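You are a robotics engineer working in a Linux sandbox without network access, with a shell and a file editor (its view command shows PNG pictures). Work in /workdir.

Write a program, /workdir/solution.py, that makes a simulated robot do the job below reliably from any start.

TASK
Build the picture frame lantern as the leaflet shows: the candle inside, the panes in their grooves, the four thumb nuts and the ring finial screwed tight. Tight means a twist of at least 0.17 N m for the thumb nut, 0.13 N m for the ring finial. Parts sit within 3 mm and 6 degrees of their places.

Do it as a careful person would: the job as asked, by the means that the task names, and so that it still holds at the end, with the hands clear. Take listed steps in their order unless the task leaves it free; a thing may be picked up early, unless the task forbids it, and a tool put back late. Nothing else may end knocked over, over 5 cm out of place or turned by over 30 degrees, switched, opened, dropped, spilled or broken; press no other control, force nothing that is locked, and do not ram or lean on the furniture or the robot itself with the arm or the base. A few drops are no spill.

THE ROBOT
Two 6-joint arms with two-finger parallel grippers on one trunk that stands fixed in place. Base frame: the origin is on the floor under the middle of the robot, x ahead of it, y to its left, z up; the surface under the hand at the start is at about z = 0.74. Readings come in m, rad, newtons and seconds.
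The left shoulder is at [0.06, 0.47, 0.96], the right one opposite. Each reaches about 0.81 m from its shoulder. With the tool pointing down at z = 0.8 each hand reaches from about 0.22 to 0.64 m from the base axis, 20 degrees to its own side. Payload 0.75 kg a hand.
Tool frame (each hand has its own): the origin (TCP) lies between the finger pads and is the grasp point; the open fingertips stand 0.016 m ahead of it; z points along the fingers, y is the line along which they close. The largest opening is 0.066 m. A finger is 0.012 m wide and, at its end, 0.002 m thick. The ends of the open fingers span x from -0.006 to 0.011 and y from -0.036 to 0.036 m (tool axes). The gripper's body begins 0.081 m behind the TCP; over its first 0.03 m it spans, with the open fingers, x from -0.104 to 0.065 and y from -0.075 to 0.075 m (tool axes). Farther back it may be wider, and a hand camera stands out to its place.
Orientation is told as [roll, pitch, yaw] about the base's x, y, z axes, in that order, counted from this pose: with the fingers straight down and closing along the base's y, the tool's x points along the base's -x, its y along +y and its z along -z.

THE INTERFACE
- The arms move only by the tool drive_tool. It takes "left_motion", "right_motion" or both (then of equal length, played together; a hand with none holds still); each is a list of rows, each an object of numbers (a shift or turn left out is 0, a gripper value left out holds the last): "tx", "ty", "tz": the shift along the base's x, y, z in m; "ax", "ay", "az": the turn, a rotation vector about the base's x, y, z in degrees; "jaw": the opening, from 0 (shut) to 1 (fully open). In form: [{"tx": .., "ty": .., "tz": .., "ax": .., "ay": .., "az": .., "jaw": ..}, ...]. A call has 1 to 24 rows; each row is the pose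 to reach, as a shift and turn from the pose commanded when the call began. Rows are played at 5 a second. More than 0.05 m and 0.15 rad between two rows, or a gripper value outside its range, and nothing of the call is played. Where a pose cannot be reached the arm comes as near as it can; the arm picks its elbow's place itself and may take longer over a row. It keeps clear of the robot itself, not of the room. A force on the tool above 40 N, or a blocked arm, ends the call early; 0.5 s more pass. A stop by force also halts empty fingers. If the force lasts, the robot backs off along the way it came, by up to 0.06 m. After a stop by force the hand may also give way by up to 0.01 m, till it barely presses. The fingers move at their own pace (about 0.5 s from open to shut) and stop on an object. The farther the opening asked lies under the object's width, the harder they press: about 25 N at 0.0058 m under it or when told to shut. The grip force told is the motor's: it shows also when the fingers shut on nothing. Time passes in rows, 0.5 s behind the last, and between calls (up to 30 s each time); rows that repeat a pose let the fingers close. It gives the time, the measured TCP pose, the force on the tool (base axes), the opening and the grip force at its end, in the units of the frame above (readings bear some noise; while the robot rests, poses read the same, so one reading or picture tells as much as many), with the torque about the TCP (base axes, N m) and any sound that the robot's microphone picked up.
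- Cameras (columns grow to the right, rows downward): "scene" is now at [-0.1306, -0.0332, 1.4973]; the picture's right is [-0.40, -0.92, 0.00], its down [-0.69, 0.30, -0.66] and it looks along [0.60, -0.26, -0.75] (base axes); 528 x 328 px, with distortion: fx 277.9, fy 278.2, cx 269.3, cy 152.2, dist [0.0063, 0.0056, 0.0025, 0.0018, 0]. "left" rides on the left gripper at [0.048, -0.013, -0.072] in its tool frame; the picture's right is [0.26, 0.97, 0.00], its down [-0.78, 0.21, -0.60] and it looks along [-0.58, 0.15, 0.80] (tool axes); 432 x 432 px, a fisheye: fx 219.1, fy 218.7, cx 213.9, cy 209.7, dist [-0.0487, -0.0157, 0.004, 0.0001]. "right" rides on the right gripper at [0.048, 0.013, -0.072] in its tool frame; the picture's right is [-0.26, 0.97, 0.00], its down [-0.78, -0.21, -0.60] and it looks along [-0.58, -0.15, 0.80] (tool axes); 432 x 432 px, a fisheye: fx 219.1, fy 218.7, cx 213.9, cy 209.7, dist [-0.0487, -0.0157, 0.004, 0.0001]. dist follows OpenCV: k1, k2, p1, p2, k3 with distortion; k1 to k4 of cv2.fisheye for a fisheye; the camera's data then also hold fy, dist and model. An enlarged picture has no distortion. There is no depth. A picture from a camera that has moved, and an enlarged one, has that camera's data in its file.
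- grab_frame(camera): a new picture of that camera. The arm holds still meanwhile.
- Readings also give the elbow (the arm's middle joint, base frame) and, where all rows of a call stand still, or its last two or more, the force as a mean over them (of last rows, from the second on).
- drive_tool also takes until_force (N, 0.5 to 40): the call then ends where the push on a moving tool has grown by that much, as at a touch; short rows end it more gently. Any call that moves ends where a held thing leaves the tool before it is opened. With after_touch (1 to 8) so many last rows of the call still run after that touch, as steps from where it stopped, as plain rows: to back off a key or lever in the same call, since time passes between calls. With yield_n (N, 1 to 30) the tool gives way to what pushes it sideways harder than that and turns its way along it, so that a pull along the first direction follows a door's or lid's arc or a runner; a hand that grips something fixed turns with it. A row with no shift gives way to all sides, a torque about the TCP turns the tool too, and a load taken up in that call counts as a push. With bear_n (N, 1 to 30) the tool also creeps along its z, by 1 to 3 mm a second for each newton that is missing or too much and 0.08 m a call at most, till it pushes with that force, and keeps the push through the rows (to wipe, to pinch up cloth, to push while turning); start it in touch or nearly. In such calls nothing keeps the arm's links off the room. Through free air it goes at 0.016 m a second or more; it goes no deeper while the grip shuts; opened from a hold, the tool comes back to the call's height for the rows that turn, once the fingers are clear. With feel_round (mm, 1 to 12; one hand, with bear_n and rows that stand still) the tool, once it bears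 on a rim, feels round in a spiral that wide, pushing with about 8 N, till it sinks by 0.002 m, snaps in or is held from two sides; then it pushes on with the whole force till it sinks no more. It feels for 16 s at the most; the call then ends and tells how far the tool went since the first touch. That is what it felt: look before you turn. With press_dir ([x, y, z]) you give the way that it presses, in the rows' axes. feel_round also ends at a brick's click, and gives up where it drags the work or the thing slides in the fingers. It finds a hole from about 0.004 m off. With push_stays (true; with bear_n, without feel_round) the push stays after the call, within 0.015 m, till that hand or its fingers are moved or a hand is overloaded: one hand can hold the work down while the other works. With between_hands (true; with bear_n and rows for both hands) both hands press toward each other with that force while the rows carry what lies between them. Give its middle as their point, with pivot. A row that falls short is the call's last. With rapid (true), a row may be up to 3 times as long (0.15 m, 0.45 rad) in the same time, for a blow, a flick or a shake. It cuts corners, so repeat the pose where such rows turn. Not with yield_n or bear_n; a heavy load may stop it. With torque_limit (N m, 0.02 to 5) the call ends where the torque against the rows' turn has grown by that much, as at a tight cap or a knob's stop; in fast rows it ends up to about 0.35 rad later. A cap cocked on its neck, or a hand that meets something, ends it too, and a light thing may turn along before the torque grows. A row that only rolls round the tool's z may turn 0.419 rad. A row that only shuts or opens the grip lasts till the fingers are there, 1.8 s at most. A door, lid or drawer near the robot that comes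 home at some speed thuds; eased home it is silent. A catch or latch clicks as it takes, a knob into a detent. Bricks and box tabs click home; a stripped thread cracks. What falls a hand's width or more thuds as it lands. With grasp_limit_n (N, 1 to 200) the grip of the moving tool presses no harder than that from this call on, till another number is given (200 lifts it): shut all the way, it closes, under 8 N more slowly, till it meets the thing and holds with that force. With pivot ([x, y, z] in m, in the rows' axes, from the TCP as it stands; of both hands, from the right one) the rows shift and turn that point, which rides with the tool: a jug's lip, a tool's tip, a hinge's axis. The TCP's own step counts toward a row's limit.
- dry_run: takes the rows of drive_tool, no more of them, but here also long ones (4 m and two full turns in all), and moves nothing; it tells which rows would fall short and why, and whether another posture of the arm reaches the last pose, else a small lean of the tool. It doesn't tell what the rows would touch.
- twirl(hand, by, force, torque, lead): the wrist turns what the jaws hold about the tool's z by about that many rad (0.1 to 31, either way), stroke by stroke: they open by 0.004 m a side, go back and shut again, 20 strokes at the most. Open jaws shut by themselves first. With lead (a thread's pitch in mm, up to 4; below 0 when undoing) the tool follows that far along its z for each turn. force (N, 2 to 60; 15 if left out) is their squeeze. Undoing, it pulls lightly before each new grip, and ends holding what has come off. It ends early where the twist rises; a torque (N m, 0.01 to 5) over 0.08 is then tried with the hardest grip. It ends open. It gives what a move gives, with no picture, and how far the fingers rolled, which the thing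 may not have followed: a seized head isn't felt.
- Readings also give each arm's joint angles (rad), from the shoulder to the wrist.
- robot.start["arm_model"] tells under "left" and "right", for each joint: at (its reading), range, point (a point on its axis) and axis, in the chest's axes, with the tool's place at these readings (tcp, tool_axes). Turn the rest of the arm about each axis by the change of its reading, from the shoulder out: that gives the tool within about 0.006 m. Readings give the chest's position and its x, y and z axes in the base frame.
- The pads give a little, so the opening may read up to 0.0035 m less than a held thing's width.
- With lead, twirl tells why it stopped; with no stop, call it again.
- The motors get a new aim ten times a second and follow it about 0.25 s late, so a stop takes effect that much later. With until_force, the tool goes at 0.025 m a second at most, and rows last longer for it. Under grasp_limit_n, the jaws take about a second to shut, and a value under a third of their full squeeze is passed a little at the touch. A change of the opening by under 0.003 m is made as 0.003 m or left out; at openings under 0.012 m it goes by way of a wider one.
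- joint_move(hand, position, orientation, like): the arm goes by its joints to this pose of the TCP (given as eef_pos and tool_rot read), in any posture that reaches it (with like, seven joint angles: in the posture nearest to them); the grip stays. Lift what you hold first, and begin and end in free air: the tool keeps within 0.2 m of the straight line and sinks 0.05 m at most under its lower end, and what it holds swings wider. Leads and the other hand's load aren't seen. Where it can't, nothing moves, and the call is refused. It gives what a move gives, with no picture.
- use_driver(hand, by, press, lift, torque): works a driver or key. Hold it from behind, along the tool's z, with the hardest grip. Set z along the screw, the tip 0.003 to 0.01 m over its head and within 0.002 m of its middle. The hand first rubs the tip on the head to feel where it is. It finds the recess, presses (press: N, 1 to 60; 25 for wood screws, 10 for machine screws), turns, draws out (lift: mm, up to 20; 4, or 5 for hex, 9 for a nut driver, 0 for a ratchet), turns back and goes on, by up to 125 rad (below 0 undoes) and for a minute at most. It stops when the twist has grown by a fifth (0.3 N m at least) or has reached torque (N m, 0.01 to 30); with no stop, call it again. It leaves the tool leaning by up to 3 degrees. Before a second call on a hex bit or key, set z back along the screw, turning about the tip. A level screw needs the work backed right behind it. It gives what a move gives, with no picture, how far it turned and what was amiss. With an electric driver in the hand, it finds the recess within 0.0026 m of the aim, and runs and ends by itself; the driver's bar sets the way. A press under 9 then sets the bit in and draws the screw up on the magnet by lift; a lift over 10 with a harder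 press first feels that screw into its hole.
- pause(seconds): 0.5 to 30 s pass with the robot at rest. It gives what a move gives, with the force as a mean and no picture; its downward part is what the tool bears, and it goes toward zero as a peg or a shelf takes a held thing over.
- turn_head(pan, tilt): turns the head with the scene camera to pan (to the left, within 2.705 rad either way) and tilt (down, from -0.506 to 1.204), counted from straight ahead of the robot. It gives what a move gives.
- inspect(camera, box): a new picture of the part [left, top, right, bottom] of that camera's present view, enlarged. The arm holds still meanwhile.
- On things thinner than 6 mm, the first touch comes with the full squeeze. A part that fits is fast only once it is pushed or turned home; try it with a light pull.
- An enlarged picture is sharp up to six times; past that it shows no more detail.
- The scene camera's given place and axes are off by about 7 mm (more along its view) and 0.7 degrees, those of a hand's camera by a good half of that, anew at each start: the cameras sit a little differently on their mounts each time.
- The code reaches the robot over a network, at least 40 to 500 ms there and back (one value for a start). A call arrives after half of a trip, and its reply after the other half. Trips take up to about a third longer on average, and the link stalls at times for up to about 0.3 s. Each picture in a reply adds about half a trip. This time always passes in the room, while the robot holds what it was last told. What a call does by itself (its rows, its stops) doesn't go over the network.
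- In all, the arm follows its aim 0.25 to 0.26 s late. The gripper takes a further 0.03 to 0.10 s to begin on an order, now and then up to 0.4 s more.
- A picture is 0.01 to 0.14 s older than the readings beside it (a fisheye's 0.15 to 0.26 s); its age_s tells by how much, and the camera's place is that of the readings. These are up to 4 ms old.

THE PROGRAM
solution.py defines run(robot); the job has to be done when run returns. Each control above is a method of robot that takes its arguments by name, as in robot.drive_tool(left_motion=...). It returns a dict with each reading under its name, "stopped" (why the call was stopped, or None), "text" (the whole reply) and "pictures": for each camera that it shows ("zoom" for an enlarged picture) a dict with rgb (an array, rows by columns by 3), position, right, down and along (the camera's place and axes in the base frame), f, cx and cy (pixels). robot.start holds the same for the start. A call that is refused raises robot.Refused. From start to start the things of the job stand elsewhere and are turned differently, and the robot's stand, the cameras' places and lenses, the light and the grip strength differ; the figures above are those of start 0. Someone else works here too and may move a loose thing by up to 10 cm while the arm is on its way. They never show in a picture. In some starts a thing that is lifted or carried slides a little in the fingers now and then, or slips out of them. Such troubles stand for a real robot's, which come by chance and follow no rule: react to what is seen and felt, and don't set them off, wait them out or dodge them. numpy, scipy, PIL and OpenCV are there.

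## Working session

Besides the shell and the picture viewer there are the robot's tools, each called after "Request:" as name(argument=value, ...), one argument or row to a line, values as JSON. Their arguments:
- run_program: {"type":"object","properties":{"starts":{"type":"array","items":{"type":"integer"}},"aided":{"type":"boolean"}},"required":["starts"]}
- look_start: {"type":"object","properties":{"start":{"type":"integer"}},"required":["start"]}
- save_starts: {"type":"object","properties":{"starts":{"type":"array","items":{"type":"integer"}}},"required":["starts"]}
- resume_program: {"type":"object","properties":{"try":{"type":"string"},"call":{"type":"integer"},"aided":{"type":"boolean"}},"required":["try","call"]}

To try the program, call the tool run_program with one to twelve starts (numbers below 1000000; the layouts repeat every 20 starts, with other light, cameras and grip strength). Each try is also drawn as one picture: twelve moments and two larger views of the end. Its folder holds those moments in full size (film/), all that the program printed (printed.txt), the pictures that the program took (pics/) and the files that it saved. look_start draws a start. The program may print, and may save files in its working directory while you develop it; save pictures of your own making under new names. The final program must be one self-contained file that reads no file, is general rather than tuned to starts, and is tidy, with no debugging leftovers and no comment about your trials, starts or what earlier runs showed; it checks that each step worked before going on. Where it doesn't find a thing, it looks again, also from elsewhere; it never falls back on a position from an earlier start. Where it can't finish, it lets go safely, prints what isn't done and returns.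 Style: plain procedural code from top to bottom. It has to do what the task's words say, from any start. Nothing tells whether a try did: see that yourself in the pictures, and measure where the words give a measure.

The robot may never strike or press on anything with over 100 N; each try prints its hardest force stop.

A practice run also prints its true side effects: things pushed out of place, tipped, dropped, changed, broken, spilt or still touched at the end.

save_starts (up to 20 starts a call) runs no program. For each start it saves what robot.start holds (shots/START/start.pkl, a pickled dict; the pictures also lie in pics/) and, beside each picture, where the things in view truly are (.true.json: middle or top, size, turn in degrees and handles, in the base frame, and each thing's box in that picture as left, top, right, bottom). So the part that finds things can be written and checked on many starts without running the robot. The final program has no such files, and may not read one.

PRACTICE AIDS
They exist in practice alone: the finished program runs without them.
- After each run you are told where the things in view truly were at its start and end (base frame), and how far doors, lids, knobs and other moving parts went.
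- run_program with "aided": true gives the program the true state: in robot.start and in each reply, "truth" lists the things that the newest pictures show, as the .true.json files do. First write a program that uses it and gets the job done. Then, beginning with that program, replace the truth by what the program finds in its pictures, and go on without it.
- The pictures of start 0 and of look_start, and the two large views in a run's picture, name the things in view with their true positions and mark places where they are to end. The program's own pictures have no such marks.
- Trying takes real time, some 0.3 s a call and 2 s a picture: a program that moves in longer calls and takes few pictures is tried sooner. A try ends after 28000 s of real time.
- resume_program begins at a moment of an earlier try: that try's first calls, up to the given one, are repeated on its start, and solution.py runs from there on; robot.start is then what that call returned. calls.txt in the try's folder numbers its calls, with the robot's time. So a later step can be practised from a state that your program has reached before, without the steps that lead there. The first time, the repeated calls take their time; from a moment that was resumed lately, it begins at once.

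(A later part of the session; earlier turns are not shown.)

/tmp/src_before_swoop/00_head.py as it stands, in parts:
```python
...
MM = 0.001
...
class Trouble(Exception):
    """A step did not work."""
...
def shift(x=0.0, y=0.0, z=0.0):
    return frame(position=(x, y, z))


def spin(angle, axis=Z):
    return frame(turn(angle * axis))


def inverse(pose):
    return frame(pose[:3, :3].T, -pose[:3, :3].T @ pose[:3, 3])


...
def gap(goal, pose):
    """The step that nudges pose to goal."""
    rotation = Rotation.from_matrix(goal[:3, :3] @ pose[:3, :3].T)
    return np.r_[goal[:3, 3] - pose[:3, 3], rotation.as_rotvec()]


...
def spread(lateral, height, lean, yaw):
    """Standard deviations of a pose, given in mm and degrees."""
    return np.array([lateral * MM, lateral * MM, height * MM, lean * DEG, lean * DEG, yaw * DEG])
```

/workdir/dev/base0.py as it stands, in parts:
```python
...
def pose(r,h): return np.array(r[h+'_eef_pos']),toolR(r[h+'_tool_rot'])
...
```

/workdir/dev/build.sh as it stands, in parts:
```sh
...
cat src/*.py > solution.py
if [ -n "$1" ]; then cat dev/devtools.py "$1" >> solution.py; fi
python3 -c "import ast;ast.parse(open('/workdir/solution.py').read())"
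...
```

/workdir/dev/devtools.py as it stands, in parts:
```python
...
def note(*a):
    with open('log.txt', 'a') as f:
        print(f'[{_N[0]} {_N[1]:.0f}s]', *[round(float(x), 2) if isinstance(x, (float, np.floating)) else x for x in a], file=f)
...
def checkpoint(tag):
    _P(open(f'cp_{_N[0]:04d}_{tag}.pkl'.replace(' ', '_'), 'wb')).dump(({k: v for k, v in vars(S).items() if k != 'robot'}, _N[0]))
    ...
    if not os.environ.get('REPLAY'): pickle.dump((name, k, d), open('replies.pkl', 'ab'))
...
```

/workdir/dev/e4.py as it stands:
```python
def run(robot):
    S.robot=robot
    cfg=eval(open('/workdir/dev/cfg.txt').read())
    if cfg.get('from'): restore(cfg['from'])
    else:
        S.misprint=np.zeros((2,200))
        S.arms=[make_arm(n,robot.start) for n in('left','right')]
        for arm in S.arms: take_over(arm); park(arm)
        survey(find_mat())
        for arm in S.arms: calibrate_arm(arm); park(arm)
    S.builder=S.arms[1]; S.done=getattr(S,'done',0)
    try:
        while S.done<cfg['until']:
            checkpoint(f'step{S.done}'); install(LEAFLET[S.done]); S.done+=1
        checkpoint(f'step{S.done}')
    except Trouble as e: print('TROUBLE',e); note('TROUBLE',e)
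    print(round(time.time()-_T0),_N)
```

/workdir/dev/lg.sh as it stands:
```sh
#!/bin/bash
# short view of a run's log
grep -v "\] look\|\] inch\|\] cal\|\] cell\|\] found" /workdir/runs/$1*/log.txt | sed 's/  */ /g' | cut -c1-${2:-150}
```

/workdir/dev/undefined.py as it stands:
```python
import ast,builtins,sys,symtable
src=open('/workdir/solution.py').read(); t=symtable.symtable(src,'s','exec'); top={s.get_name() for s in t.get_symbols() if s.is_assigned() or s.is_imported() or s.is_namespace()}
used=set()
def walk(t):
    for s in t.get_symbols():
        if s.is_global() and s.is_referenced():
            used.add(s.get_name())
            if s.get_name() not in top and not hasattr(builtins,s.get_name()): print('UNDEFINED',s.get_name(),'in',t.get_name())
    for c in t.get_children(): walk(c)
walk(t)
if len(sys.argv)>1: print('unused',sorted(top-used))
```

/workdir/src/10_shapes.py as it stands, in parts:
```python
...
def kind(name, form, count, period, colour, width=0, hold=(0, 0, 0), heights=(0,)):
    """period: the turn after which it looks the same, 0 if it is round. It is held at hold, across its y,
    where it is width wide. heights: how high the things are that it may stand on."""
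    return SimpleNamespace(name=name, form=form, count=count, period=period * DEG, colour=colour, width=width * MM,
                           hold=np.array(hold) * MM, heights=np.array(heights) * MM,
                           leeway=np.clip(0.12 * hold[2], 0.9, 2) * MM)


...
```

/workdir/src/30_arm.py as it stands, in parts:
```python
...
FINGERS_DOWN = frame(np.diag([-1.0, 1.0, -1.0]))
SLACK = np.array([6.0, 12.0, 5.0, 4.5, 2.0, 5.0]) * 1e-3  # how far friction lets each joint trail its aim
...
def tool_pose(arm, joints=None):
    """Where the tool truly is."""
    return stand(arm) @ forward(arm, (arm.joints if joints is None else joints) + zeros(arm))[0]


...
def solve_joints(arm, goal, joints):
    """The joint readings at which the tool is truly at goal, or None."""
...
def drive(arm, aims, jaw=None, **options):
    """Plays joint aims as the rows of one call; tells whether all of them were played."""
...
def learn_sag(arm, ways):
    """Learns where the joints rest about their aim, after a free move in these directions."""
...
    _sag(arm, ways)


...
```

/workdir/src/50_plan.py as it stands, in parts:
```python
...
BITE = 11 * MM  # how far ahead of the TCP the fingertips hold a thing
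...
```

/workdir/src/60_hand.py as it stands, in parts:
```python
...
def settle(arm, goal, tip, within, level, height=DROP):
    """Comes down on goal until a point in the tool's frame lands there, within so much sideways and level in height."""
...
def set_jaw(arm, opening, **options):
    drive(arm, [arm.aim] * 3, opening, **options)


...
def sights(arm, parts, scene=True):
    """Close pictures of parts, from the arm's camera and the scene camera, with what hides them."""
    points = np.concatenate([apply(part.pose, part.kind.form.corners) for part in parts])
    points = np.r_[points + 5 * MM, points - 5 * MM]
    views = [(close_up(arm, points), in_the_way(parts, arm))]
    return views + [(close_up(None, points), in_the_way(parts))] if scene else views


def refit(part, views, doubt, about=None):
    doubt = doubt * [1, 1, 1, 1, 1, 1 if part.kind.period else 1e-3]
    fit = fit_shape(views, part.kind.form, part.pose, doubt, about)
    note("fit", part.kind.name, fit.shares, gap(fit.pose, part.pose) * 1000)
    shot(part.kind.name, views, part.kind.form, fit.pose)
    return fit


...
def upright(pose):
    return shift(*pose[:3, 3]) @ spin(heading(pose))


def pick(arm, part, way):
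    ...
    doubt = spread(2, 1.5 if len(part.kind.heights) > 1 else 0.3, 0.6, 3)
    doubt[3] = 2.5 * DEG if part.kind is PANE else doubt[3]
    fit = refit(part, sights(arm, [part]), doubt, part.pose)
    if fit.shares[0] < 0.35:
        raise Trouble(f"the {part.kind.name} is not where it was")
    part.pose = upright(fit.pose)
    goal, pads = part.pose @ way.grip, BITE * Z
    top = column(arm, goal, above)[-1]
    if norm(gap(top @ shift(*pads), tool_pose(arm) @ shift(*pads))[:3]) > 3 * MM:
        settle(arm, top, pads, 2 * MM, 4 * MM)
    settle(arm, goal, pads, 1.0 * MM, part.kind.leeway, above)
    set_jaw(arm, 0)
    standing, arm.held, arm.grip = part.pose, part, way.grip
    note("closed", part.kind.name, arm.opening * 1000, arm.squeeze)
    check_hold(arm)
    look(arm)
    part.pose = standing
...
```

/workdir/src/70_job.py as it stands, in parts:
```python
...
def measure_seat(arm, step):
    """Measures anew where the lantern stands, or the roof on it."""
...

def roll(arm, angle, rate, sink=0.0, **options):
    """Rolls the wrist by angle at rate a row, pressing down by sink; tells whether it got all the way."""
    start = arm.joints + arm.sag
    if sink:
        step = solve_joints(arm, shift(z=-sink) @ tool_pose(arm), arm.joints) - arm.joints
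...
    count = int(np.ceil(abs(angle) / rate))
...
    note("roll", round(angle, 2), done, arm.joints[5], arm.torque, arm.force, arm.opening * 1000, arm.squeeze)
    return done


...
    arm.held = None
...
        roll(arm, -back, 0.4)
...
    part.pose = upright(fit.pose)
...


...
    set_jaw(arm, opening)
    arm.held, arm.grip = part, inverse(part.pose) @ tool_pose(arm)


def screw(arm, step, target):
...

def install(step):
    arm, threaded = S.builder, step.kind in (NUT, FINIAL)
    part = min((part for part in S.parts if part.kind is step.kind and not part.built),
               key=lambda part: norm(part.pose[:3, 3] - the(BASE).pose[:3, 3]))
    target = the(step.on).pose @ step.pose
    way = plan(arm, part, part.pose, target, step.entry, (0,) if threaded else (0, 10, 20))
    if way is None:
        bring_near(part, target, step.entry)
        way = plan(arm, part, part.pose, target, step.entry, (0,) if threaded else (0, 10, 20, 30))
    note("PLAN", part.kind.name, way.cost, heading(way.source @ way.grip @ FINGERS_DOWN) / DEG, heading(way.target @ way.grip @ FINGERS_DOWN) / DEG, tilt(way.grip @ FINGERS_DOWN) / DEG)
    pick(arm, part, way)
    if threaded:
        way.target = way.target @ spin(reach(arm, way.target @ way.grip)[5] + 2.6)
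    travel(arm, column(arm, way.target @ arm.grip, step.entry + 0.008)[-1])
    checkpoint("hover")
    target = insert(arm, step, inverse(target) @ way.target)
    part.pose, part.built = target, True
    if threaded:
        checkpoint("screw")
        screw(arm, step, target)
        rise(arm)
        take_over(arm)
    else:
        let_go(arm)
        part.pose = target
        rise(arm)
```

```bash
cd /workdir; python3 - <<'E'
def sub(f,a,b,n=1):
    s=open(f).read(); assert a in s,(f,a); open(f,'w').write(s.replace(a,b))
sub('src/30_arm.py','''    arm.sag += 0.75 * abs(ways) * (arm.aim - arm.joints - ways * SLACK - arm.sag)''','''    surprise = abs(ways) * (arm.aim - arm.joints - ways * SLACK - arm.sag)
    arm.sag += surprise - np.clip(0.35 * surprise, -1.5e-3, 1.5e-3)
    _sag(arm, ways)''')
sub('src/60_hand.py',"tool_pose(arm) @ shift(*pads))[:2]) > 2.5 * MM:","tool_pose(arm) @ shift(*pads))[:3]) > 3 * MM:")
s=open('src/70_job.py').read()
a=s.index('def roll('); b=s.index('def install(')
s=s[:a]+'''def roll(arm, angle, rate, sink=0.0, **options):
    """Rolls the wrist by angle at rate a row, pressing down by sink; tells whether it got all the way."""
    start = arm.joints + arm.sag
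    if sink:
        step = solve_joints(arm, shift(z=-sink) @ tool_pose(arm), arm.joints) - arm.joints
        start = start + step + np.sign(step) * SLACK * (abs(step) > 0.3 * abs(step).max())
    count = int(np.ceil(abs(angle) / rate))
    done = drive(arm, [start + np.eye(6)[5] * angle * number / count for number in range(count + 1)], **options)
    note("roll", round(angle, 2), done, arm.joints[5], arm.torque, arm.force, arm.opening * 1000, arm.squeeze)
    return done


def loosen_hand(arm, target):
    """Opens the hand round the screwed part, rolls the wrist back and measures the part; gives its height."""
    part, period = arm.held, arm.held.kind.period
    arm.held = None
    drive(arm, [arm.joints + arm.sag] * 3, np.ptp(part.kind.form.corners[:, 0]) + 0.014)
    back = (arm.joints[5] + 2.7) // period * period if period else arm.joints[5] + 2.6
    if back > 0.1:
        roll(arm, -back, 0.4)
    part.pose = upright(part.pose) @ spin(back)
    fit = refit(part, sights(arm, [part], False), spread(1.5, 1.5, 0.3, 6))
    if fit.share < 0.3:
        raise Trouble(f"the {part.kind.name} is off its thread")
    part.pose = upright(fit.pose)
    note("HEIGHT", gap(part.pose, target) * 1000)
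    return part.pose[2, 3] - target[2, 3]


def take_anew(arm, part, grip, opening):
    settle(arm, part.pose @ grip, BITE * Z, 0.8 * MM, 1.5 * MM)
    set_jaw(arm, opening)
    arm.held, arm.grip = part, inverse(part.pose) @ tool_pose(arm)


def screw(arm, step, target):
    part, height = arm.held, step.entry
    grip = shift(*part.kind.hold) @ shift(z=BITE + MM) @ FINGERS_DOWN
    for number in range(24):
        span = min(part.kind.period or 5.5, 2.9 - arm.joints[5])
        free = roll(arm, span, 0.4 if height > 1.3 * MM else 0.25, 1.5 * MM, torque_limit=0.1)
        before, height = height, loosen_hand(arm, target)
        if height < 1.0 * MM and (not free or before - height < 0.1 * MM):
            break
        take_anew(arm, part, grip, part.kind.width - 4 * MM)
    checkpoint("tighten")
    take_anew(arm, part, grip, 0)
    for limit in (0.15, 0.2, 0.25):
        roll(arm, 1.0, 0.05, 3 * MM, torque_limit=limit)
    loosen_hand(arm, target)
    measure_seat(arm, step)


'''+s[b:]
open('src/70_job.py','w').write(s)
open('dev/devtools.py','a').write('''def _sag(arm, ways): pickle.dump((arm.name, _N[0], ways, arm.aim - arm.joints, arm.joints.copy(), arm.held and arm.held.kind.name), open('sag.pkl', 'ab'))
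''')
E
dev/build.sh dev/e4.py
```

```text
(no output)
```

Request:
run_program(
  starts=[2],
)

```text
start 2: the program ran to its end; ended at 285 s after 124 calls; force stops 0; side effects: none; picture: runs/023_start2/film.png
truly, at the start (base frame, m): candle cup middle [0.353, 0.108, 0.759], turned -90.0 degrees; beaded ring middle [0.383, 0.008, 0.761], turned -90.0 degrees; unlit candle middle [0.353, 0.188, 0.776], turned -90.0 degrees; grooved post middle [0.368, -0.297, 0.804], turned -90.0 degrees; framed pane middle [0.488, -0.316, 0.8], turned 0.0 degrees; grooved post middle [0.368, -0.357, 0.804], turned -90.0 degrees; framed pane middle [0.488, -0.371, 0.8], turned 0.0 degrees; grooved post middle [0.368, -0.417, 0.804], turned -90.0 degrees; framed pane middle [0.488, -0.426, 0.8], turned 0.0 degrees; grooved post middle [0.368, -0.477, 0.804], turned -90.0 degrees; framed pane middle [0.488, -0.481, 0.8], turned 0.0 degrees; lantern crown plate middle [0.478, 0.158, 0.762], turned -90.0 degrees; lantern roof middle [0.498, 0.008, 0.781], turned -90.0 degrees; round hood middle [0.288, 0.008, 0.752], turned -90.0 degrees; thumb nut middle [0.283, -0.297, 0.754], turned -90.0 degrees; thumb nut middle [0.283, -0.357, 0.754], turned -90.0 degrees
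truly, at the end (base frame, m): candle cup middle [0.453, -0.146, 0.771], turned -90.0 degrees; beaded ring middle [0.383, 0.008, 0.761], turned -90.0 degrees; unlit candle middle [0.353, 0.188, 0.776], turned -90.0 degrees; grooved post middle [0.368, -0.297, 0.804], turned -90.0 degrees; framed pane middle [0.488, -0.316, 0.8], turned 0.0 degrees; grooved post middle [0.368, -0.357, 0.804], turned -90.0 degrees; framed pane middle [0.488, -0.371, 0.8], turned 0.0 degrees; grooved post middle [0.368, -0.417, 0.804], turned -90.0 degrees; framed pane middle [0.488, -0.426, 0.8], turned 0.0 degrees; grooved post middle [0.368, -0.477, 0.804], turned -90.0 degrees; framed pane middle [0.488, -0.481, 0.8], turned 0.0 degrees; lantern crown plate middle [0.478, 0.158, 0.762], turned -90.0 degrees; lantern roof middle [0.498, 0.008, 0.781], turned -90.0 degrees; round hood middle [0.288, 0.008, 0.752], turned -90.0 degrees; thumb nut middle [0.283, -0.297, 0.754], turned -90.0 degrees; thumb nut middle [0.283, -0.357, 0.754], turned -90.0 degrees
TROUBLE the beaded ring is not where it was
270 [124, 283.1, 12]
```

```bash
cd /workdir; dev/lg.sh 023 130 | grep "PLAN\|dip\|wiggle\|PLACED\|TROUBLE\|REPLY\|relay" | tail -70
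```

```text
[73 186s] relay left [ 0.27 -0.05 0.73] 0.03
[94 235s] PLAN candle cup 0.02 -0.31 -0.44 0.0
[114 271s] dip [ 0.18 0.1 -6.08 -0.77 -3.52 -0.33] [-0.6 -0.2 7.7]
[117 271s] PLACED candle cup [ 0.04 0.41 0.02 -1.07 -3.17 0.31]
[120 278s] PLAN beaded ring 1.73 11.06 -0.45 0.0
[124 283s] TROUBLE the beaded ring is not where it was
```

```bash
cd /workdir; grep "found" runs/023_start2/log.txt | sed 's/  */ /g' | cut -c1-90; dev/lg.sh 023 140 | tail -42
```

```text
[18 15s] found base 0.8 [ 458.93 -150.33 732.24] -0.44
[18 15s] found crown plate 0.85 [486.42 154.26 744.23] -0.44
[18 15s] found roof 0.77 [505.37 4.15 732.27] 89.52
[18 15s] found post 0.82 [ 372.32 -419.92 732.23] -0.59
[18 15s] found post 0.8 [ 371.69 -479.92 732.27] 88.7
[18 15s] found post 0.82 [ 372.74 -359.94 732.25] -0.71
[18 15s] found post 0.82 [ 373.13 -299.91 732.26] 88.9
[18 15s] found pane 0.66 [ 490.27 -484.13 732.26] 179.3
[18 15s] found pane 0.62 [ 490.43 -429.11 732.29] -0.71
[18 15s] found pane 0.58 [ 490.88 -374.3 732.28] -0.64
[18 15s] found pane 0.59 [ 493. -320.45 732.21] -0.44
[18 15s] found beaded ring 0.47 [397.73 5.51 732.25] 11.06
[18 15s] found candle 0.74 [362.36 185.72 732.24] -0.06
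[18 15s] found hood 0.71 [295.66 5.87 732.29] -0.0
[18 15s] found candle cup 0.61 [361.44 105.28 732.22] 0.06
[18 15s] found ring finial 0.61 [294.77 -89.16 732.26] 89.38
[18 15s] found thumb nut 0.64 [ 287.18 -419.11 732.3 ] 0.0
[18 15s] found thumb nut 0.62 [ 286.78 -479.31 732.25] 0.01
[18 15s] found thumb nut 0.6 [ 288.36 -299.36 732.18] -0.01
[18 15s] found thumb nut 0.6 [ 287.63 -359.09 732.31] 0.01
[1 1s] take_over [ -0.35 -11.21 -4.73 -1.18 1. 0.85] ['time_s: 0.9']
[4 10s] take_over [-0.33 -3.3 -2.48 0.25 -1.02 0.84] ['time_s: 9.5']
[73 186s] relay left [ 0.27 -0.05 0.73] 0.03
[78 200s] fit candle cup [0.72 0.55] [ 0.41 -0.13 -0.07 -0.41 -5.03 0.01]
[79 204s] settle 0 [-0.69 -1.16 1.25 -3.46 -1.31 -3.52] [ -1.18 -17.62 -7.72 2.41 1.11 -0.72]
[80 206s] settle 1 [ 0.11 0.75 0.3 -0.73 1.49 0.74] [ -2.43 -18.78 -6.22 3.75 1.02 -2.33]
[81 208s] closed candle cup 34.4 32.7
[83 208s] fit candle cup [0.71] [-0.23 -0.28 -0.01 2.45 -5.24 -0. ]
[83 208s] grip [-0.08 0.49 -0.53 -1.85 -4.68 0.01]
[88 217s] fit candle cup [0.21 0. ] [-1.13 -0.16 -0.33 1.46 -6.24 0.04]
[88 217s] fit candle cup [0.76 0. ] [ 0.1 -0.12 -5.13 -0.35 -2.87 0.03]
[94 235s] PLAN candle cup 0.02 -0.31 -0.44 0.0
[99 243s] fit candle cup [0.8 0.64] [ 0.22 -0.12 0. -3.23 -5.98 -0. ]
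[100 247s] settle 0 [-1.15 1.32 -0.52 1.9 -2.06 4.67] [ -0.21 -18.09 -8.02 -0.87 -0.51 0.36]
[101 250s] settle 0 [-1.3 0.05 0.48 -0.69 4.56 -0.44] [ 0.33 -18.7 -8.12 2.39 1.94 -0.72]
[102 252s] settle 1 [ 0.19 0.29 0.49 -2.11 -3.34 0.01] [ 1.42 -18.64 -9.58 -1.1 3.58 2.5 ]
[103 254s] closed candle cup 34.4 32.8
[105 254s] fit candle cup [0.78] [-0.21 -0.51 -0.08 -2.95 -5.37 -0. ]
[105 254s] grip [ 0.2 0.23 -0.63 1.37 -4.72 -1.6 ]
[110 263s] fit candle cup [0.79 0.73] [ 0.1 -0.08 -0.09 -1.79 -2.32 0. ]
[110 263s] fit candle cup [0.79 0.73] [ 0.13 -0.1 -0.13 -2.61 -2.75 0. ]
[112 263s] seat [0.84 0.73] [ 0.24 -0.03 -0.03 0.01 -0.04 -0.18]
[113 268s] settle 0 [-0.69 0.54 0.77 -2.49 -1.65 0.33] [ 3.35 -22.83 -3.91 -3.31 -3.89 5.3 ]
[114 271s] dip [ 0.18 0.1 -6.08 -0.77 -3.52 -0.33] [-0.6 -0.2 7.7]
[117 271s] fit candle cup [0.82 0. ] [-0.12 0.01 0.07 -0.44 0.91 0.01]
[117 271s] fit candle cup [0.83 0. ] [-0.28 0.07 0.2 0.71 4.32 0.01]
[117 271s] PLACED candle cup [ 0.04 0.41 0.02 -1.07 -3.17 0.31]
[120 278s] PLAN beaded ring 1.73 11.06 -0.45 0.0
[124 283s] fit beaded ring [0.11 0.61] [ -0.51 -0.49 -0.2 -2.08 -3.89 -18.71]
[124 283s] TROUBLE the beaded ring is not where it was
```

View /workdir/runs/023_start2/shots/0124_beaded_ring.jpg

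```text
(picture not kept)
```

```bash
cd /workdir; ls; wc -l src/*.py dev/*.py; cat dev/build.sh; cat dev/cfg.txt
```

```text
dev
pics
runs
shots
solution.py
src
start0
    89 src/00_head.py
   162 src/10_shapes.py
   241 src/20_vision.py
   199 src/30_arm.py
   308 src/40_looks.py
   103 src/50_plan.py
   202 src/60_hand.py
   185 src/70_job.py
    15 dev/an1.py
    29 dev/an2.py
     4 dev/an3.py
    41 dev/base0.py
     0 dev/base1.py
    36 dev/cal1.py
    40 dev/devtools.py
    80 dev/dims.py
    23 dev/e1.py
    41 dev/e2.py
     9 dev/e3.py
    17 dev/e4.py
    18 dev/e5.py
    28 dev/e6.py
    19 dev/e7.py
    12 dev/e8.py
    24 dev/k1.py
    39 dev/lib.py
    29 dev/mock.py
    12 dev/mont.py
    20 dev/plot.py
    26 dev/prep6.py
    11 dev/undefined.py
    16 dev/v0.py
    83 dev/v1.py
  2161 total
#!/bin/bash
# usage: build.sh [experiment file]
cd /workdir
cat src/*.py > solution.py
if [ -n "$1" ]; then cat dev/devtools.py "$1" >> solution.py; fi
python3 -c "import ast;ast.parse(open('/workdir/solution.py').read())"
python3 dev/undefined.py
{'from':None,'until':19}
```

```bash
cd /workdir; cat src/00_head.py src/10_shapes.py
```

```text
"""Builds the picture frame lantern.

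The cutting mat's printed grid is the reference for all measuring: it gives the true pose of a
camera from one picture, and with that each arm is calibrated. Parts are found and measured by
fitting their edges to pictures. Lengths are in m and poses are 4 x 4 matrices in the world frame,
which is the robot's base frame levelled on the mat. Part shapes are written in mm.
"""
from types import SimpleNamespace

import cv2
import numpy as np
from scipy import ndimage
from scipy.spatial import ConvexHull
from scipy.spatial.transform import Rotation

MM = 0.001
DEG = np.pi / 180
X, Y, Z = np.eye(3)
S = SimpleNamespace()  # everything that is learnt during a run


class Trouble(Exception):
    """A step did not work."""


# ---------------------------------------------------------------- poses

def frame(rotation=np.eye(3), position=(0, 0, 0)):
    pose = np.eye(4)
    pose[:3, :3] = rotation
    pose[:3, 3] = position
    return pose


def turn(vector):
    return Rotation.from_rotvec(vector).as_matrix()


def shift(x=0.0, y=0.0, z=0.0):
    return frame(position=(x, y, z))


def spin(angle, axis=Z):
    return frame(turn(angle * axis))


def inverse(pose):
    return frame(pose[:3, :3].T, -pose[:3, :3].T @ pose[:3, 3])


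def apply(pose, points):
    return np.asarray(points) @ pose[:3, :3].T + pose[:3, 3]


def nudge(pose, step):
    """Shifts a pose by step[:3] and turns it about its own origin by step[3:]."""
    return frame(turn(step[3:]) @ pose[:3, :3], pose[:3, 3] + step[:3])


def gap(goal, pose):
    """The step that nudges pose to goal."""
    rotation = Rotation.from_matrix(goal[:3, :3] @ pose[:3, :3].T)
    return np.r_[goal[:3, 3] - pose[:3, 3], rotation.as_rotvec()]


def norm(vectors):
    return np.linalg.norm(vectors, axis=-1)


def unit(vectors):
    return vectors / np.maximum(norm(vectors), 1e-12)[..., None]


def wrap(value, period):
    return (value + period / 2) % period - period / 2


def heading(pose):
    return np.arctan2(pose[1, 0], pose[0, 0])


def tilt(pose):
    return np.arccos(np.clip(pose[2, 2], -1, 1))


def spread(lateral, height, lean, yaw):
    """Standard deviations of a pose, given in mm and degrees."""
    return np.array([lateral * MM, lateral * MM, height * MM, lean * DEG, lean * DEG, yaw * DEG])


# ---------------------------------------------------------------- shapes
# A shape is a list of edge samples and of convex solids. A sample is a row of point, tangent and
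# radius: with a radius it stands for the outline of a round body about that tangent.

def stroke(a, b, radius=0.0, spacing=3.0):
    a, b = np.array(a, float), np.array(b, float)
    count = int(np.clip(norm(b - a) / spacing, 1, 14))
    along = (np.arange(count)[:, None] + 0.5) / count
    rows = np.c_[a + (b - a) * along, np.tile(unit(b - a), (count, 1)), np.full(count, radius)]
    return [rows, rows * [1, 1, 1, 1, 1, 1, -1]] if radius else [rows]


def outline(corners):
    return [rows for a, b in zip(corners, np.roll(corners, -1, 0)) for rows in stroke(a, b)]


def oblong(width, depth, z, at=(0, 0)):
    signs = [(-1, -1), (1, -1), (1, 1), (-1, 1)]
    return np.array([[at[0] + sx * width / 2, at[1] + sy * depth / 2, z] for sx, sy in signs])


def circle(diameter, z, at=(0, 0)):
    angle = np.linspace(0, 2 * np.pi, int(np.clip(diameter * 1.6, 12, 48)), endpoint=False)
    cos, sin, zero = np.cos(angle), np.sin(angle), 0 * angle
    return [np.c_[at[0] + diameter / 2 * cos, at[1] + diameter / 2 * sin, zero + z, -sin, cos, zero, zero]]


def block(low, high):
    """Edges and solid between two outlines."""
    sides = [rows for a, b in zip(low, high) for rows in stroke(a, b)]
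    return outline(low) + outline(high) + sides + [ConvexHull(np.r_[low, high])]


def barrel(diameter, low, high, at=(0, 0)):
    rims = circle(diameter, low, at) + circle(diameter, high, at)
    return stroke((*at, low), (*at, high), diameter / 2, 2.0) + [ConvexHull(np.concatenate(rims)[:, :3])]


def drum(diameter, low, high, at=(0, 0)):
    return barrel(diameter, low, high, at) + circle(diameter, low, at) + circle(diameter, high, at)


def slab(width, depth, low, high, at=(0, 0)):
    return [ConvexHull(np.r_[oblong(width, depth, low, at), oblong(width, depth, high, at)])]


def ball(centre, radius, tangents):
    rows = [[*centre, *tangent, side * radius] for tangent in tangents for side in (1, -1)]
    return [np.array(rows), ConvexHull(centre + radius * unit(np.r_[np.eye(3), -np.eye(3), CUBE]))]


def shape(pieces):
    edges = np.concatenate([piece for piece in pieces if isinstance(piece, np.ndarray)] + [np.zeros((0, 7))])
    hulls = [piece for piece in pieces if isinstance(piece, ConvexHull)]
    corners = np.concatenate([hull.points for hull in hulls]) * MM
    inner = [(hull.points[::len(hull.points) // 7 | 1] + hull.points.mean(0)) / 2 * MM for hull in hulls]
    low, high = corners.min(0), corners.max(0)
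    outward = unit(np.cross(edges[:, 3:6], np.random.default_rng(0).normal(size=(len(edges), 3))))
    return SimpleNamespace(
        edges=edges * [MM, MM, MM, 1, 1, 1, MM], skin=np.r_[corners, (edges[:, :3] + edges[:, 6:] * outward) * MM],
        corners=corners, inner=np.concatenate(inner),
        hulls=[hull.points * MM for hull in hulls],
        solids=[np.unique(hull.equations.round(6), axis=0) * [1, 1, 1, MM] for hull in hulls],
        middle=(low + high) / 2, radius=norm(corners - (low + high) / 2).max(), height=high[2])


def joined(parts):
    """One shape of several parts, in the frame of the first."""
    pieces = []
    for part in parts:
        pose, form = inverse(parts[0].pose) @ part.pose, part.kind.form
        edges = form.edges
        pieces += [np.c_[apply(pose, edges[:, :3]) / MM, edges[:, 3:6] @ pose[:3, :3].T, edges[:, 6:] / MM]]
        pieces += [ConvexHull(apply(pose, hull) / MM) for hull in form.hulls]
    return shape(pieces)


# ---------------------------------------------------------------- the kit

CUBE = np.r_[oblong(2, 2, -1), oblong(2, 2, 1)]
RODS = oblong(100, 100, 0)[:, :2]


def base_shape():
    pieces = block(oblong(136, 136, 0), oblong(136, 136, 18)) + circle(37.5, 18)
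    for at in RODS:
        pieces += outline(oblong(21.2, 21.2, 18, at)) + barrel(5.8, 19, 131, at) + barrel(6, 134, 144, at)
    return shape(pieces)


def ring_shape():
    tangents = unit(np.array([X, Y, Z, X + Y, X - Y]))
    return shape([piece for angle in np.arange(0.5, 16) * np.pi / 8
                  for piece in ball(apply(spin(angle), [24.4, 0, 4.85]), 4.85, tangents)])


def post_shape():
    quarter = np.array([[2.2, -9.85, 0], [9.85, -9.85, 0], [9.85, -2.2, 0], [6, -2.2, 0], [6, 2.2, 0]])
    foot = np.concatenate([apply(spin(k * np.pi / 2), quarter) for k in range(4)])
    pieces = outline(foot + 116 * Z) + circle(7, 116) + slab(19.7, 19.7, 0, 116)
    for k, corner in enumerate(foot):
        pieces += stroke(corner, corner + 116 * Z) if k % 5 < 3 else []
        pieces += stroke(corner, foot[k + 1]) if k % 5 < 2 else []
    return shape(pieces)


def pane_shape():
    """The frame without its lower bar, which a holder hides."""
    pieces = slab(86.6, 2.8, 99.6, 108)
    for side in (1, -1):
        pieces += slab(8.4, 2.8, 0, 108, (39.1 * side, 0)) + outline(oblong(8.4, 2.8, 0, (39.1 * side, 0)))
        for x, low, high in ((43.3, 0, 108), (34.9, 22, 99.6)):
            rim = np.insert([[-x, low], [-x, high], [x, high], [x, low]], 1, 1.4 * side, 1)
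            pieces += [rows for a, b in zip(rim, rim[1:]) for rows in stroke(a, b)]
    return shape(pieces)


def crown_shape():
    pieces = [piece for width in (128, 68) for z in (0, 8) for piece in outline(oblong(width, width, z))]
    for side in (49, -49):
        pieces += slab(30, 128, 0, 8, (side, 0)) + slab(128, 30, 0, 8, (0, side))
    return shape(pieces + [piece for at in RODS for piece in circle(7.4, 8, at)])


def roof_shape():
    levels = [oblong(80, 80, 7), oblong(80, 80, 11), oblong(28, 28, 35), oblong(28, 28, 49)]
    pieces = [piece for low, high in zip(levels, levels[1:]) for piece in block(low, high)]
    return shape(pieces + barrel(6, 50, 69) + slab(66, 66, 0, 7))


def finial_shape():
    pieces = barrel(18, 0, 12) + circle(18, 0.7) + circle(18, 12)
    for angle in np.arange(24) * np.pi / 12:
        pieces += ball(29.2 * Z + apply(spin(angle, Y), 14.4 * X), 2.4, [apply(spin(angle, Y), Z)])
    return shape(pieces)


def kind(name, form, count, period, colour, width=0, hold=(0, 0, 0), heights=(0,)):
    """period: the turn after which it looks the same, 0 if it is round. It is held at hold, across its y,
    where it is width wide. heights: how high the things are that it may stand on."""
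    return SimpleNamespace(name=name, form=form, count=count, period=period * DEG, colour=colour, width=width * MM,
                           hold=np.array(hold) * MM, heights=np.array(heights) * MM,
                           leeway=np.clip(0.12 * hold[2], 0.9, 2) * MM)


BASE = kind("base", base_shape(), 1, 90, "pale")
CROWN = kind("crown plate", crown_shape(), 1, 90, "pale", 30, (0, 49, 6.5), (12, 0))
ROOF = kind("roof", roof_shape(), 1, 90, "dark", 28, (0, 0, 42))
POST = kind("post", post_shape(), 4, 90, "dark", 20, (0, 0, 62))
PANE = kind("pane", pane_shape(), 4, 180, "brass", 3, (0, 0, 100))
RING = kind("beaded ring", ring_shape(), 1, 22.5, "pale", 57, (0, 0, 6.5), (10, 0))
CANDLE = kind("candle", shape(drum(28, 0, 59)), 1, 0, "pale", 28, (0, 0, 40))
HOOD = kind("hood", shape(drum(46, 0, 8) + circle(9.4, 12)), 1, 0, "pale", 46, (0, 0, 6.5))
CUP = kind("candle cup", shape(drum(36, 0, 26) + circle(31.5, 26)), 1, 0, "brass", 36, (0, 0, 14))
FINIAL = kind("ring finial", finial_shape(), 1, 180, "brass", 18, (0, 0, 7.5))
NUT = kind("thumb nut", shape(barrel(22, 0, 13) + circle(22, 0.7) + circle(22, 13)), 4, 0, "brass", 22, (0, 0, 7.5))
KINDS = [BASE, CROWN, ROOF, POST, PANE, RING, CANDLE, HOOD, CUP, FINIAL, NUT]

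FINGER = shape(block(oblong(7, 2, 16, (0, 1)), oblong(62, 24, -55, (0, 12))) + slab(44, 26, -81, -55, (0, 13)))
PALM = shape(block(oblong(54, 150, -115), oblong(54, 150, -81)) + block(oblong(40, 60, -110, (46, 0)), oblong(40, 60, -66, (46, 0)))
             + block(oblong(169, 64, -150, (-19.5, 0)), oblong(169, 64, -85, (-19.5, 0))) + slab(80, 80, -260, -115))
```

```bash
cd /workdir; cat src/20_vision.py
```

```text
# ---------------------------------------------------------------- pictures

GRID = 0.02


def make_view(picture):
    left, _, right = np.linalg.svd(np.stack([picture["right"], picture["down"], picture["along"]], 1))
    pose = frame(left @ right, picture["position"])
    return SimpleNamespace(
        rgb=np.asarray(picture["rgb"], np.float32), pose=pose, told=pose, slopes=None, seen=None,
        focal=np.array([picture["f"], picture.get("fy", picture["f"])]),
        centre=np.array([picture["cx"], picture["cy"]]),
        fisheye=picture["dist"] if picture.get("model") == "fisheye" else None)


def project(view, points):
    local = (np.asarray(points) - view.pose[:3, 3]) @ view.pose[:3, :3]
    if view.fisheye is None:
        scale = 1 / np.maximum(local[..., 2], 1e-4)
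    else:
        off_axis = norm(local[..., :2]) + 1e-12
        angle = np.arctan2(off_axis, local[..., 2])
        scale = angle * np.polyval([*view.fisheye[::-1], 1], angle ** 2) / off_axis
    return view.centre + view.focal * local[..., :2] * scale[..., None]


def rays(view, pixels):
    """Directions of the pixels of an undistorted picture, in the camera's axes."""
    flat = (pixels - view.centre) / view.focal
    return unit(np.concatenate([flat, np.ones_like(flat[..., :1])], -1))


def in_picture(view, pixels, border=4):
    return ((pixels > border) & (pixels < np.array(view.rgb.shape[1::-1]) - 1 - border)).all(-1)


def pick_pixels(image, pixels):
    flat = pixels.reshape(-1, 2).astype(np.float32)
    padded = np.r_[flat, np.zeros((256 - len(flat) % 256, 2), np.float32)].reshape(-1, 256, 2)
    values = cv2.remap(image, padded, None, cv2.INTER_LINEAR, borderMode=cv2.BORDER_REPLICATE)
    return values.reshape(-1, *image.shape[2:])[:len(flat)].reshape(pixels.shape[:-1] + image.shape[2:])


def is_blue(rgb):
    return (rgb[..., 2] > 1.12 * rgb[..., 0] + 5) & (rgb[..., 2] > 60)


def grid_points(view, blur=1.3):
    """Points on the mat's lines: their rays, and the normals of the planes that hold the lines."""
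    light = np.log(view.rgb @ np.float32([0.6, 0.4, 0]) + 10)
    gx, gy, xx, xy, yy = (ndimage.gaussian_filter(light, blur, order=order)
                          for order in ((0, 1), (1, 0), (0, 2), (1, 1), (2, 0)))
    mean, half = (xx + yy) / 2, np.hypot((xx - yy) / 2, xy)
    angle = 0.5 * np.arctan2(2 * xy, xx - yy) + np.pi / 2
    across = np.stack([np.cos(angle), np.sin(angle)], -1)
    crest = across * ((gx * across[..., 0] + gy * across[..., 1]) / np.maximum(half - mean, 1e-9))[..., None]
    smooth = cv2.GaussianBlur(view.rgb, (0, 0), 1.0)
    level = np.exp(ndimage.gaussian_filter(light, 3))
    grain = np.percentile(np.r_[(half * level)[is_blue(smooth)], 0], 25) / level
    ridge = (half - mean > np.maximum(0.012 / blur ** 2, 9 * grain)) & (abs(mean + half) < 0.35 * (half - mean))
    ridge &= (abs(crest) < 0.5).all(-1)
    pixels, across = np.argwhere(ridge)[:, ::-1] + crest[ridge], across[ridge]
    one, other = (pick_pixels(smooth, pixels + across * side * 3.5 * blur) for side in (1, -1))
    keep = is_blue(one) & is_blue(other) & in_picture(view, pixels)
    keep &= abs(np.log((one[:, 0] + 10) / (other[:, 0] + 10))) < 0.15
    pixels, across = pixels[keep], across[keep]
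    sight = rays(view, pixels)
    return sight, unit(np.cross(sight, rays(view, pixels + across[:, ::-1] * [1, -1])))


def lock_on_grid(sight, planes, pose):
    """A first camera pose in the grid's frame, from the lines' directions and their spacing."""
    rotation, position = pose[:3, :3], pose[:3, 3].copy()
    for scale in (0.2, 0.15, 0.1, 0.06, 0.04, 0.03, 0.03):
        normals = planes @ rotation.T
        line = np.eye(3)[abs(normals[:, :2]).argmin(1)]
        miss, slope = (normals * line).sum(1), np.cross(normals, line)
        weighted = slope.T / (1 + (miss / scale) ** 2) ** 2
        rotation = turn(-np.linalg.solve(weighted @ slope + 1e-3 * np.eye(3), weighted @ miss)) @ rotation
    down = sight @ rotation.T
    heights = position[2] + np.arange(-0.03, 0.03, 0.0005)
    runs = [(down[:, axis] / -down[:, 2])[line[:, axis] == 0] for axis in (0, 1)]
    waves = np.stack([np.exp(2j * np.pi / GRID * np.outer(heights, run[::2])).sum(1) for run in runs], 1)
    best = abs(waves).sum(1).argmax()
    position[:2] += wrap(-np.angle(waves[best]) * GRID / (2 * np.pi) - position[:2], GRID)
    position[2] = heights[best]
    return frame(rotation, position)


def fit_grid(sight, planes, focal, guess, rough):
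    """The camera pose that the mat's grid gives, the one nearest to guess, or None."""
    start = inverse(S.grid) @ guess
    steep = (sight @ start[:3, :3].T)[:, 2] < -0.25
    sight, planes = sight[steep], planes[steep]
    if len(sight) < 300:
        return None
    pose = lock_on_grid(sight, planes, start) if rough else start
    lie = abs(planes @ pose[:3, :3].T)[:, :2]
    straight = lie.min(1) < 0.12
    sight, axis = sight[straight], lie.argmax(1)[straight]
    rows = np.arange(len(axis))
    if min(axis.sum(), len(axis) - axis.sum()) < 100:
        return None
    for scale in (12, 8, 6, 4, 3, 2, 1.5, 1, 1, 1):
        down = sight @ pose[:3, :3].T
        reach = down * (pose[2, 3] / -down[:, 2])[:, None]
        place = (pose[:3, 3] + reach)[rows, axis]
        line = np.round(place / GRID).astype(int)
        miss = place - line * GRID - S.misprint[axis, line % 200]
        slope = np.eye(3)[axis]
        slope[:, 2] = -down[rows, axis] / down[:, 2]
        noise = np.hypot(0.5 * norm(reach) * norm(slope) / focal, 0.15 * MM)
        slope = np.c_[slope, np.cross(reach, slope)]
        weighted = slope.T / (1 + (miss / noise / scale) ** 2) ** 2 / noise ** 2
        certainty = weighted @ slope + np.eye(6)
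        pose = nudge(pose, -np.linalg.solve(certainty, weighted @ miss))
        pose[:2, 3] = start[:2, 3] + wrap(pose[:2, 3] - start[:2, 3], GRID)
    good = abs(miss) < 2 * noise
    if good.mean() < 0.7:
        return None
    axes = np.kron(np.eye(2), S.grid[:3, :3])
    return SimpleNamespace(pose=S.grid @ pose, certainty=axes @ certainty @ axes.T / 10,
                           axis=axis[good], line=line[good] % 200, miss=miss[good])


def edge_slopes(view):
    """The picture without the mat's lines, and its colour gradients."""
    if view.slopes is None:
        width = 2 * int(1.0 * MM * view.focal[0] / (view.pose[2, 3] - S.grid[2, 3]) + 2) + 1
        opened = cv2.morphologyEx(view.rgb, cv2.MORPH_OPEN, np.ones((width, width), np.uint8))
        printed = is_blue(opened) & (view.rgb[..., 2] > 0.97 * view.rgb[..., 0])
        view.plain = cv2.GaussianBlur(np.where(printed[..., None], opened, view.rgb), (0, 0), 0.8)
        view.slopes = [cv2.Scharr(view.plain, -1, *order, scale=1 / 32) for order in ((1, 0), (0, 1))]
    return view.slopes


def blocked(points, eye, form, pose, margin):
    """Which of the points a shape, grown by margin, hides from the eye."""
    hidden = np.zeros(len(points), bool)
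    eye, points = apply(inverse(pose), eye), apply(inverse(pose), points)
    near = np.flatnonzero(norm(np.cross(unit(points - eye), form.middle - eye)) < form.radius + 2 * abs(margin))
    for planes in form.solids if len(near) else []:
        at_eye = planes[:, :3] @ eye + planes[:, 3] - margin
        at_point = points[near] @ planes[:, :3].T + planes[:, 3] - margin
        crossing = at_eye / np.where(abs(at_eye - at_point) < 1e-12, 1e-12, at_eye - at_point)
        enter = np.where(at_eye > 0, np.where(at_point < 0, crossing, 2), 0).max(1)
        leave = np.where((at_eye <= 0) & (at_point > 0), crossing, 1).min(1)
        hidden[near] |= enter < leave
    return hidden


def visible_edges(view, form, pose, others):
    """The edge samples in sight: their indices, points and the directions across them."""
    eye = view.pose[:3, 3]
    points, tangents = apply(pose, form.edges[:, :3]), form.edges[:, 3:6] @ pose[:3, :3].T
    sideways = np.cross(tangents, unit(points - eye))
    across, radius = unit(sideways), form.edges[:, 6:]
    sine = radius / norm(np.cross(points - eye, tangents))[:, None].clip(1e-6)
    sine = sine.clip(-1, 1)
    points = points + radius * (across * np.sqrt(1 - sine ** 2) + np.cross(tangents, across) * sine)
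    seen = (norm(sideways) > 0.2) & in_picture(view, project(view, points))
    seen &= ~blocked(points, eye, form, pose, -0.15 * MM)
    for other, place, margin in others:
        seen[seen] = ~blocked(points[seen], eye, other, place, margin)
    return np.flatnonzero(seen), points[seen], across[seen]


def edge_peaks(view, points, across, reach, count=6):
    """The picture's strongest edges across each sample: their offsets, strengths and a pixel's size."""
    pixels = project(view, points)
    normal = (project(view, points + 1e-4 * across) - pixels) / 1e-4
    tangent = unit(project(view, points + 1e-4 * np.cross(across, unit(points - view.pose[:3, 3]))) - pixels)
    square = tangent[:, ::-1] * [1, -1]
    pixel = 1 / abs((normal * square).sum(1))
    step = max(0.5 * np.median(pixel), reach / 150)
    offsets = np.arange(-int(reach / step) - 4, int(reach / step) + 5) * step
    spots = pixels[:, None] + normal[:, None] * offsets[:, None]
    gx, gy = (pick_pixels(slope, spots) for slope in edge_slopes(view))
    crosswise, lengthwise = (norm(gx * way[:, None, :1] + gy * way[:, None, 1:]) for way in (square, tangent))
    before, middle, after = crosswise[:, :-2], crosswise[:, 1:-1], crosswise[:, 2:]
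    contrast = (crosswise - lengthwise).clip(0) / (pick_pixels(view.plain, spots).mean(-1) + 40)
    strength = np.where((middle > before) & (middle >= after), contrast[:, 1:-1], 0)
    strength *= in_picture(view, spots[:, 1:-1], 2)
    exact = offsets[1:-1] + step * (after - before) / (2 * (2 * middle - before - after)).clip(1e-6)
    best = np.argsort(-strength, 1)[:, :count]
    strength = np.take_along_axis(strength, best, 1)
    found = np.where(strength > 0, np.take_along_axis(exact, best, 1), 1.0)
    return found, strength ** 2 / (strength ** 2 + 0.04 ** 2), pixel


def match_edges(slope, found, strength, pixel, certainty, centre, starts, widths):
    """Improves many trial steps at once; gives the best step and how well each sample matches."""
    steps = starts
    for width in widths:
        scale = np.hypot(width, 0.7 * pixel)
        miss = found - (steps @ slope.T)[..., None]
        match = strength * np.exp(-0.5 * (miss / scale[:, None]) ** 2)
        miss = np.take_along_axis(miss, match.argmax(-1)[..., None], -1)[..., 0]
        match = match.max(-1)
        score = match.sum(1) - ((steps - centre) @ certainty * (steps - centre)).sum(1)
        keep = np.argsort(-score)[:max(1, min(len(steps) // 2, 60))]
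        steps, miss, match = steps[keep], miss[keep], match[keep]
        weighted = slope.T * (match / scale ** 2 / 4)[:, None]
        total = weighted @ slope + certainty
        pull = weighted @ miss[..., None] + ((centre - steps) @ certainty)[..., None]
        steps = steps + np.linalg.solve(total, pull)[..., 0]
    return steps[0], match[0]


def fit_shape(views, form, guess, doubt, about=None):
    """Fits a shape's edges to pictures. views: pairs of a view and what may hide the shape in it.

    doubt: the standard deviations of guess, in the frame about or else at the shape's middle.
    The result holds the pose and the share of the edges that were matched, also for each view.
    """
    about = shift(*apply(guess, form.middle)) if about is None else about
    axes, offset = np.kron(np.eye(2), about[:3, :3]), inverse(about) @ guess
    pose, certainty = about, axes @ np.diag(1 / doubt ** 2) @ axes.T
    chance = np.random.default_rng(0)
    lever = norm(apply(offset, form.corners)).max()
    wide = max(doubt[:3].max(), doubt[3:].max() * lever / 2, 0.5 * MM)
    for search, reach in ((True, 3 * wide), (wide > 2 * MM, 2.5 * MM), (False, 1.2 * MM)):
        parts, owner = [], []
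        for number, (view, others) in enumerate(views):
            _, points, across = visible_edges(view, form, pose @ offset, others)
            if len(points):
                slope = np.c_[across, np.cross(points - pose[:3, 3], across)]
                parts.append((slope, *edge_peaks(view, points, across, reach)))
                owner += [number] * len(points)
        if len(owner) < 12:
            return SimpleNamespace(pose=guess, share=0.0, shares=np.zeros(len(views)))
        starts, widths = np.zeros((1, 6)), np.array([4, 3, 2, 1.5, 1, 1]) * 0.1 * MM
        if search:
            size = 1.0 if reach > 2.5 * MM else 0.8 * MM / wide
            starts = np.r_[starts, chance.normal(size=(500 if wide > MM else 100, 6)) * doubt * size @ axes.T]
            widths = np.geomspace(max(0.4 * wide * size, 0.4 * MM), 0.2 * MM, 9)
        step, match = match_edges(*map(np.concatenate, zip(*parts)), certainty, gap(about, pose), starts, widths)
        pose = nudge(pose, step)
    shares = np.bincount(owner, match, len(views)) / np.bincount(owner, minlength=len(views)).clip(8)
    return SimpleNamespace(pose=pose @ offset, share=match.mean(), shares=shares)
```

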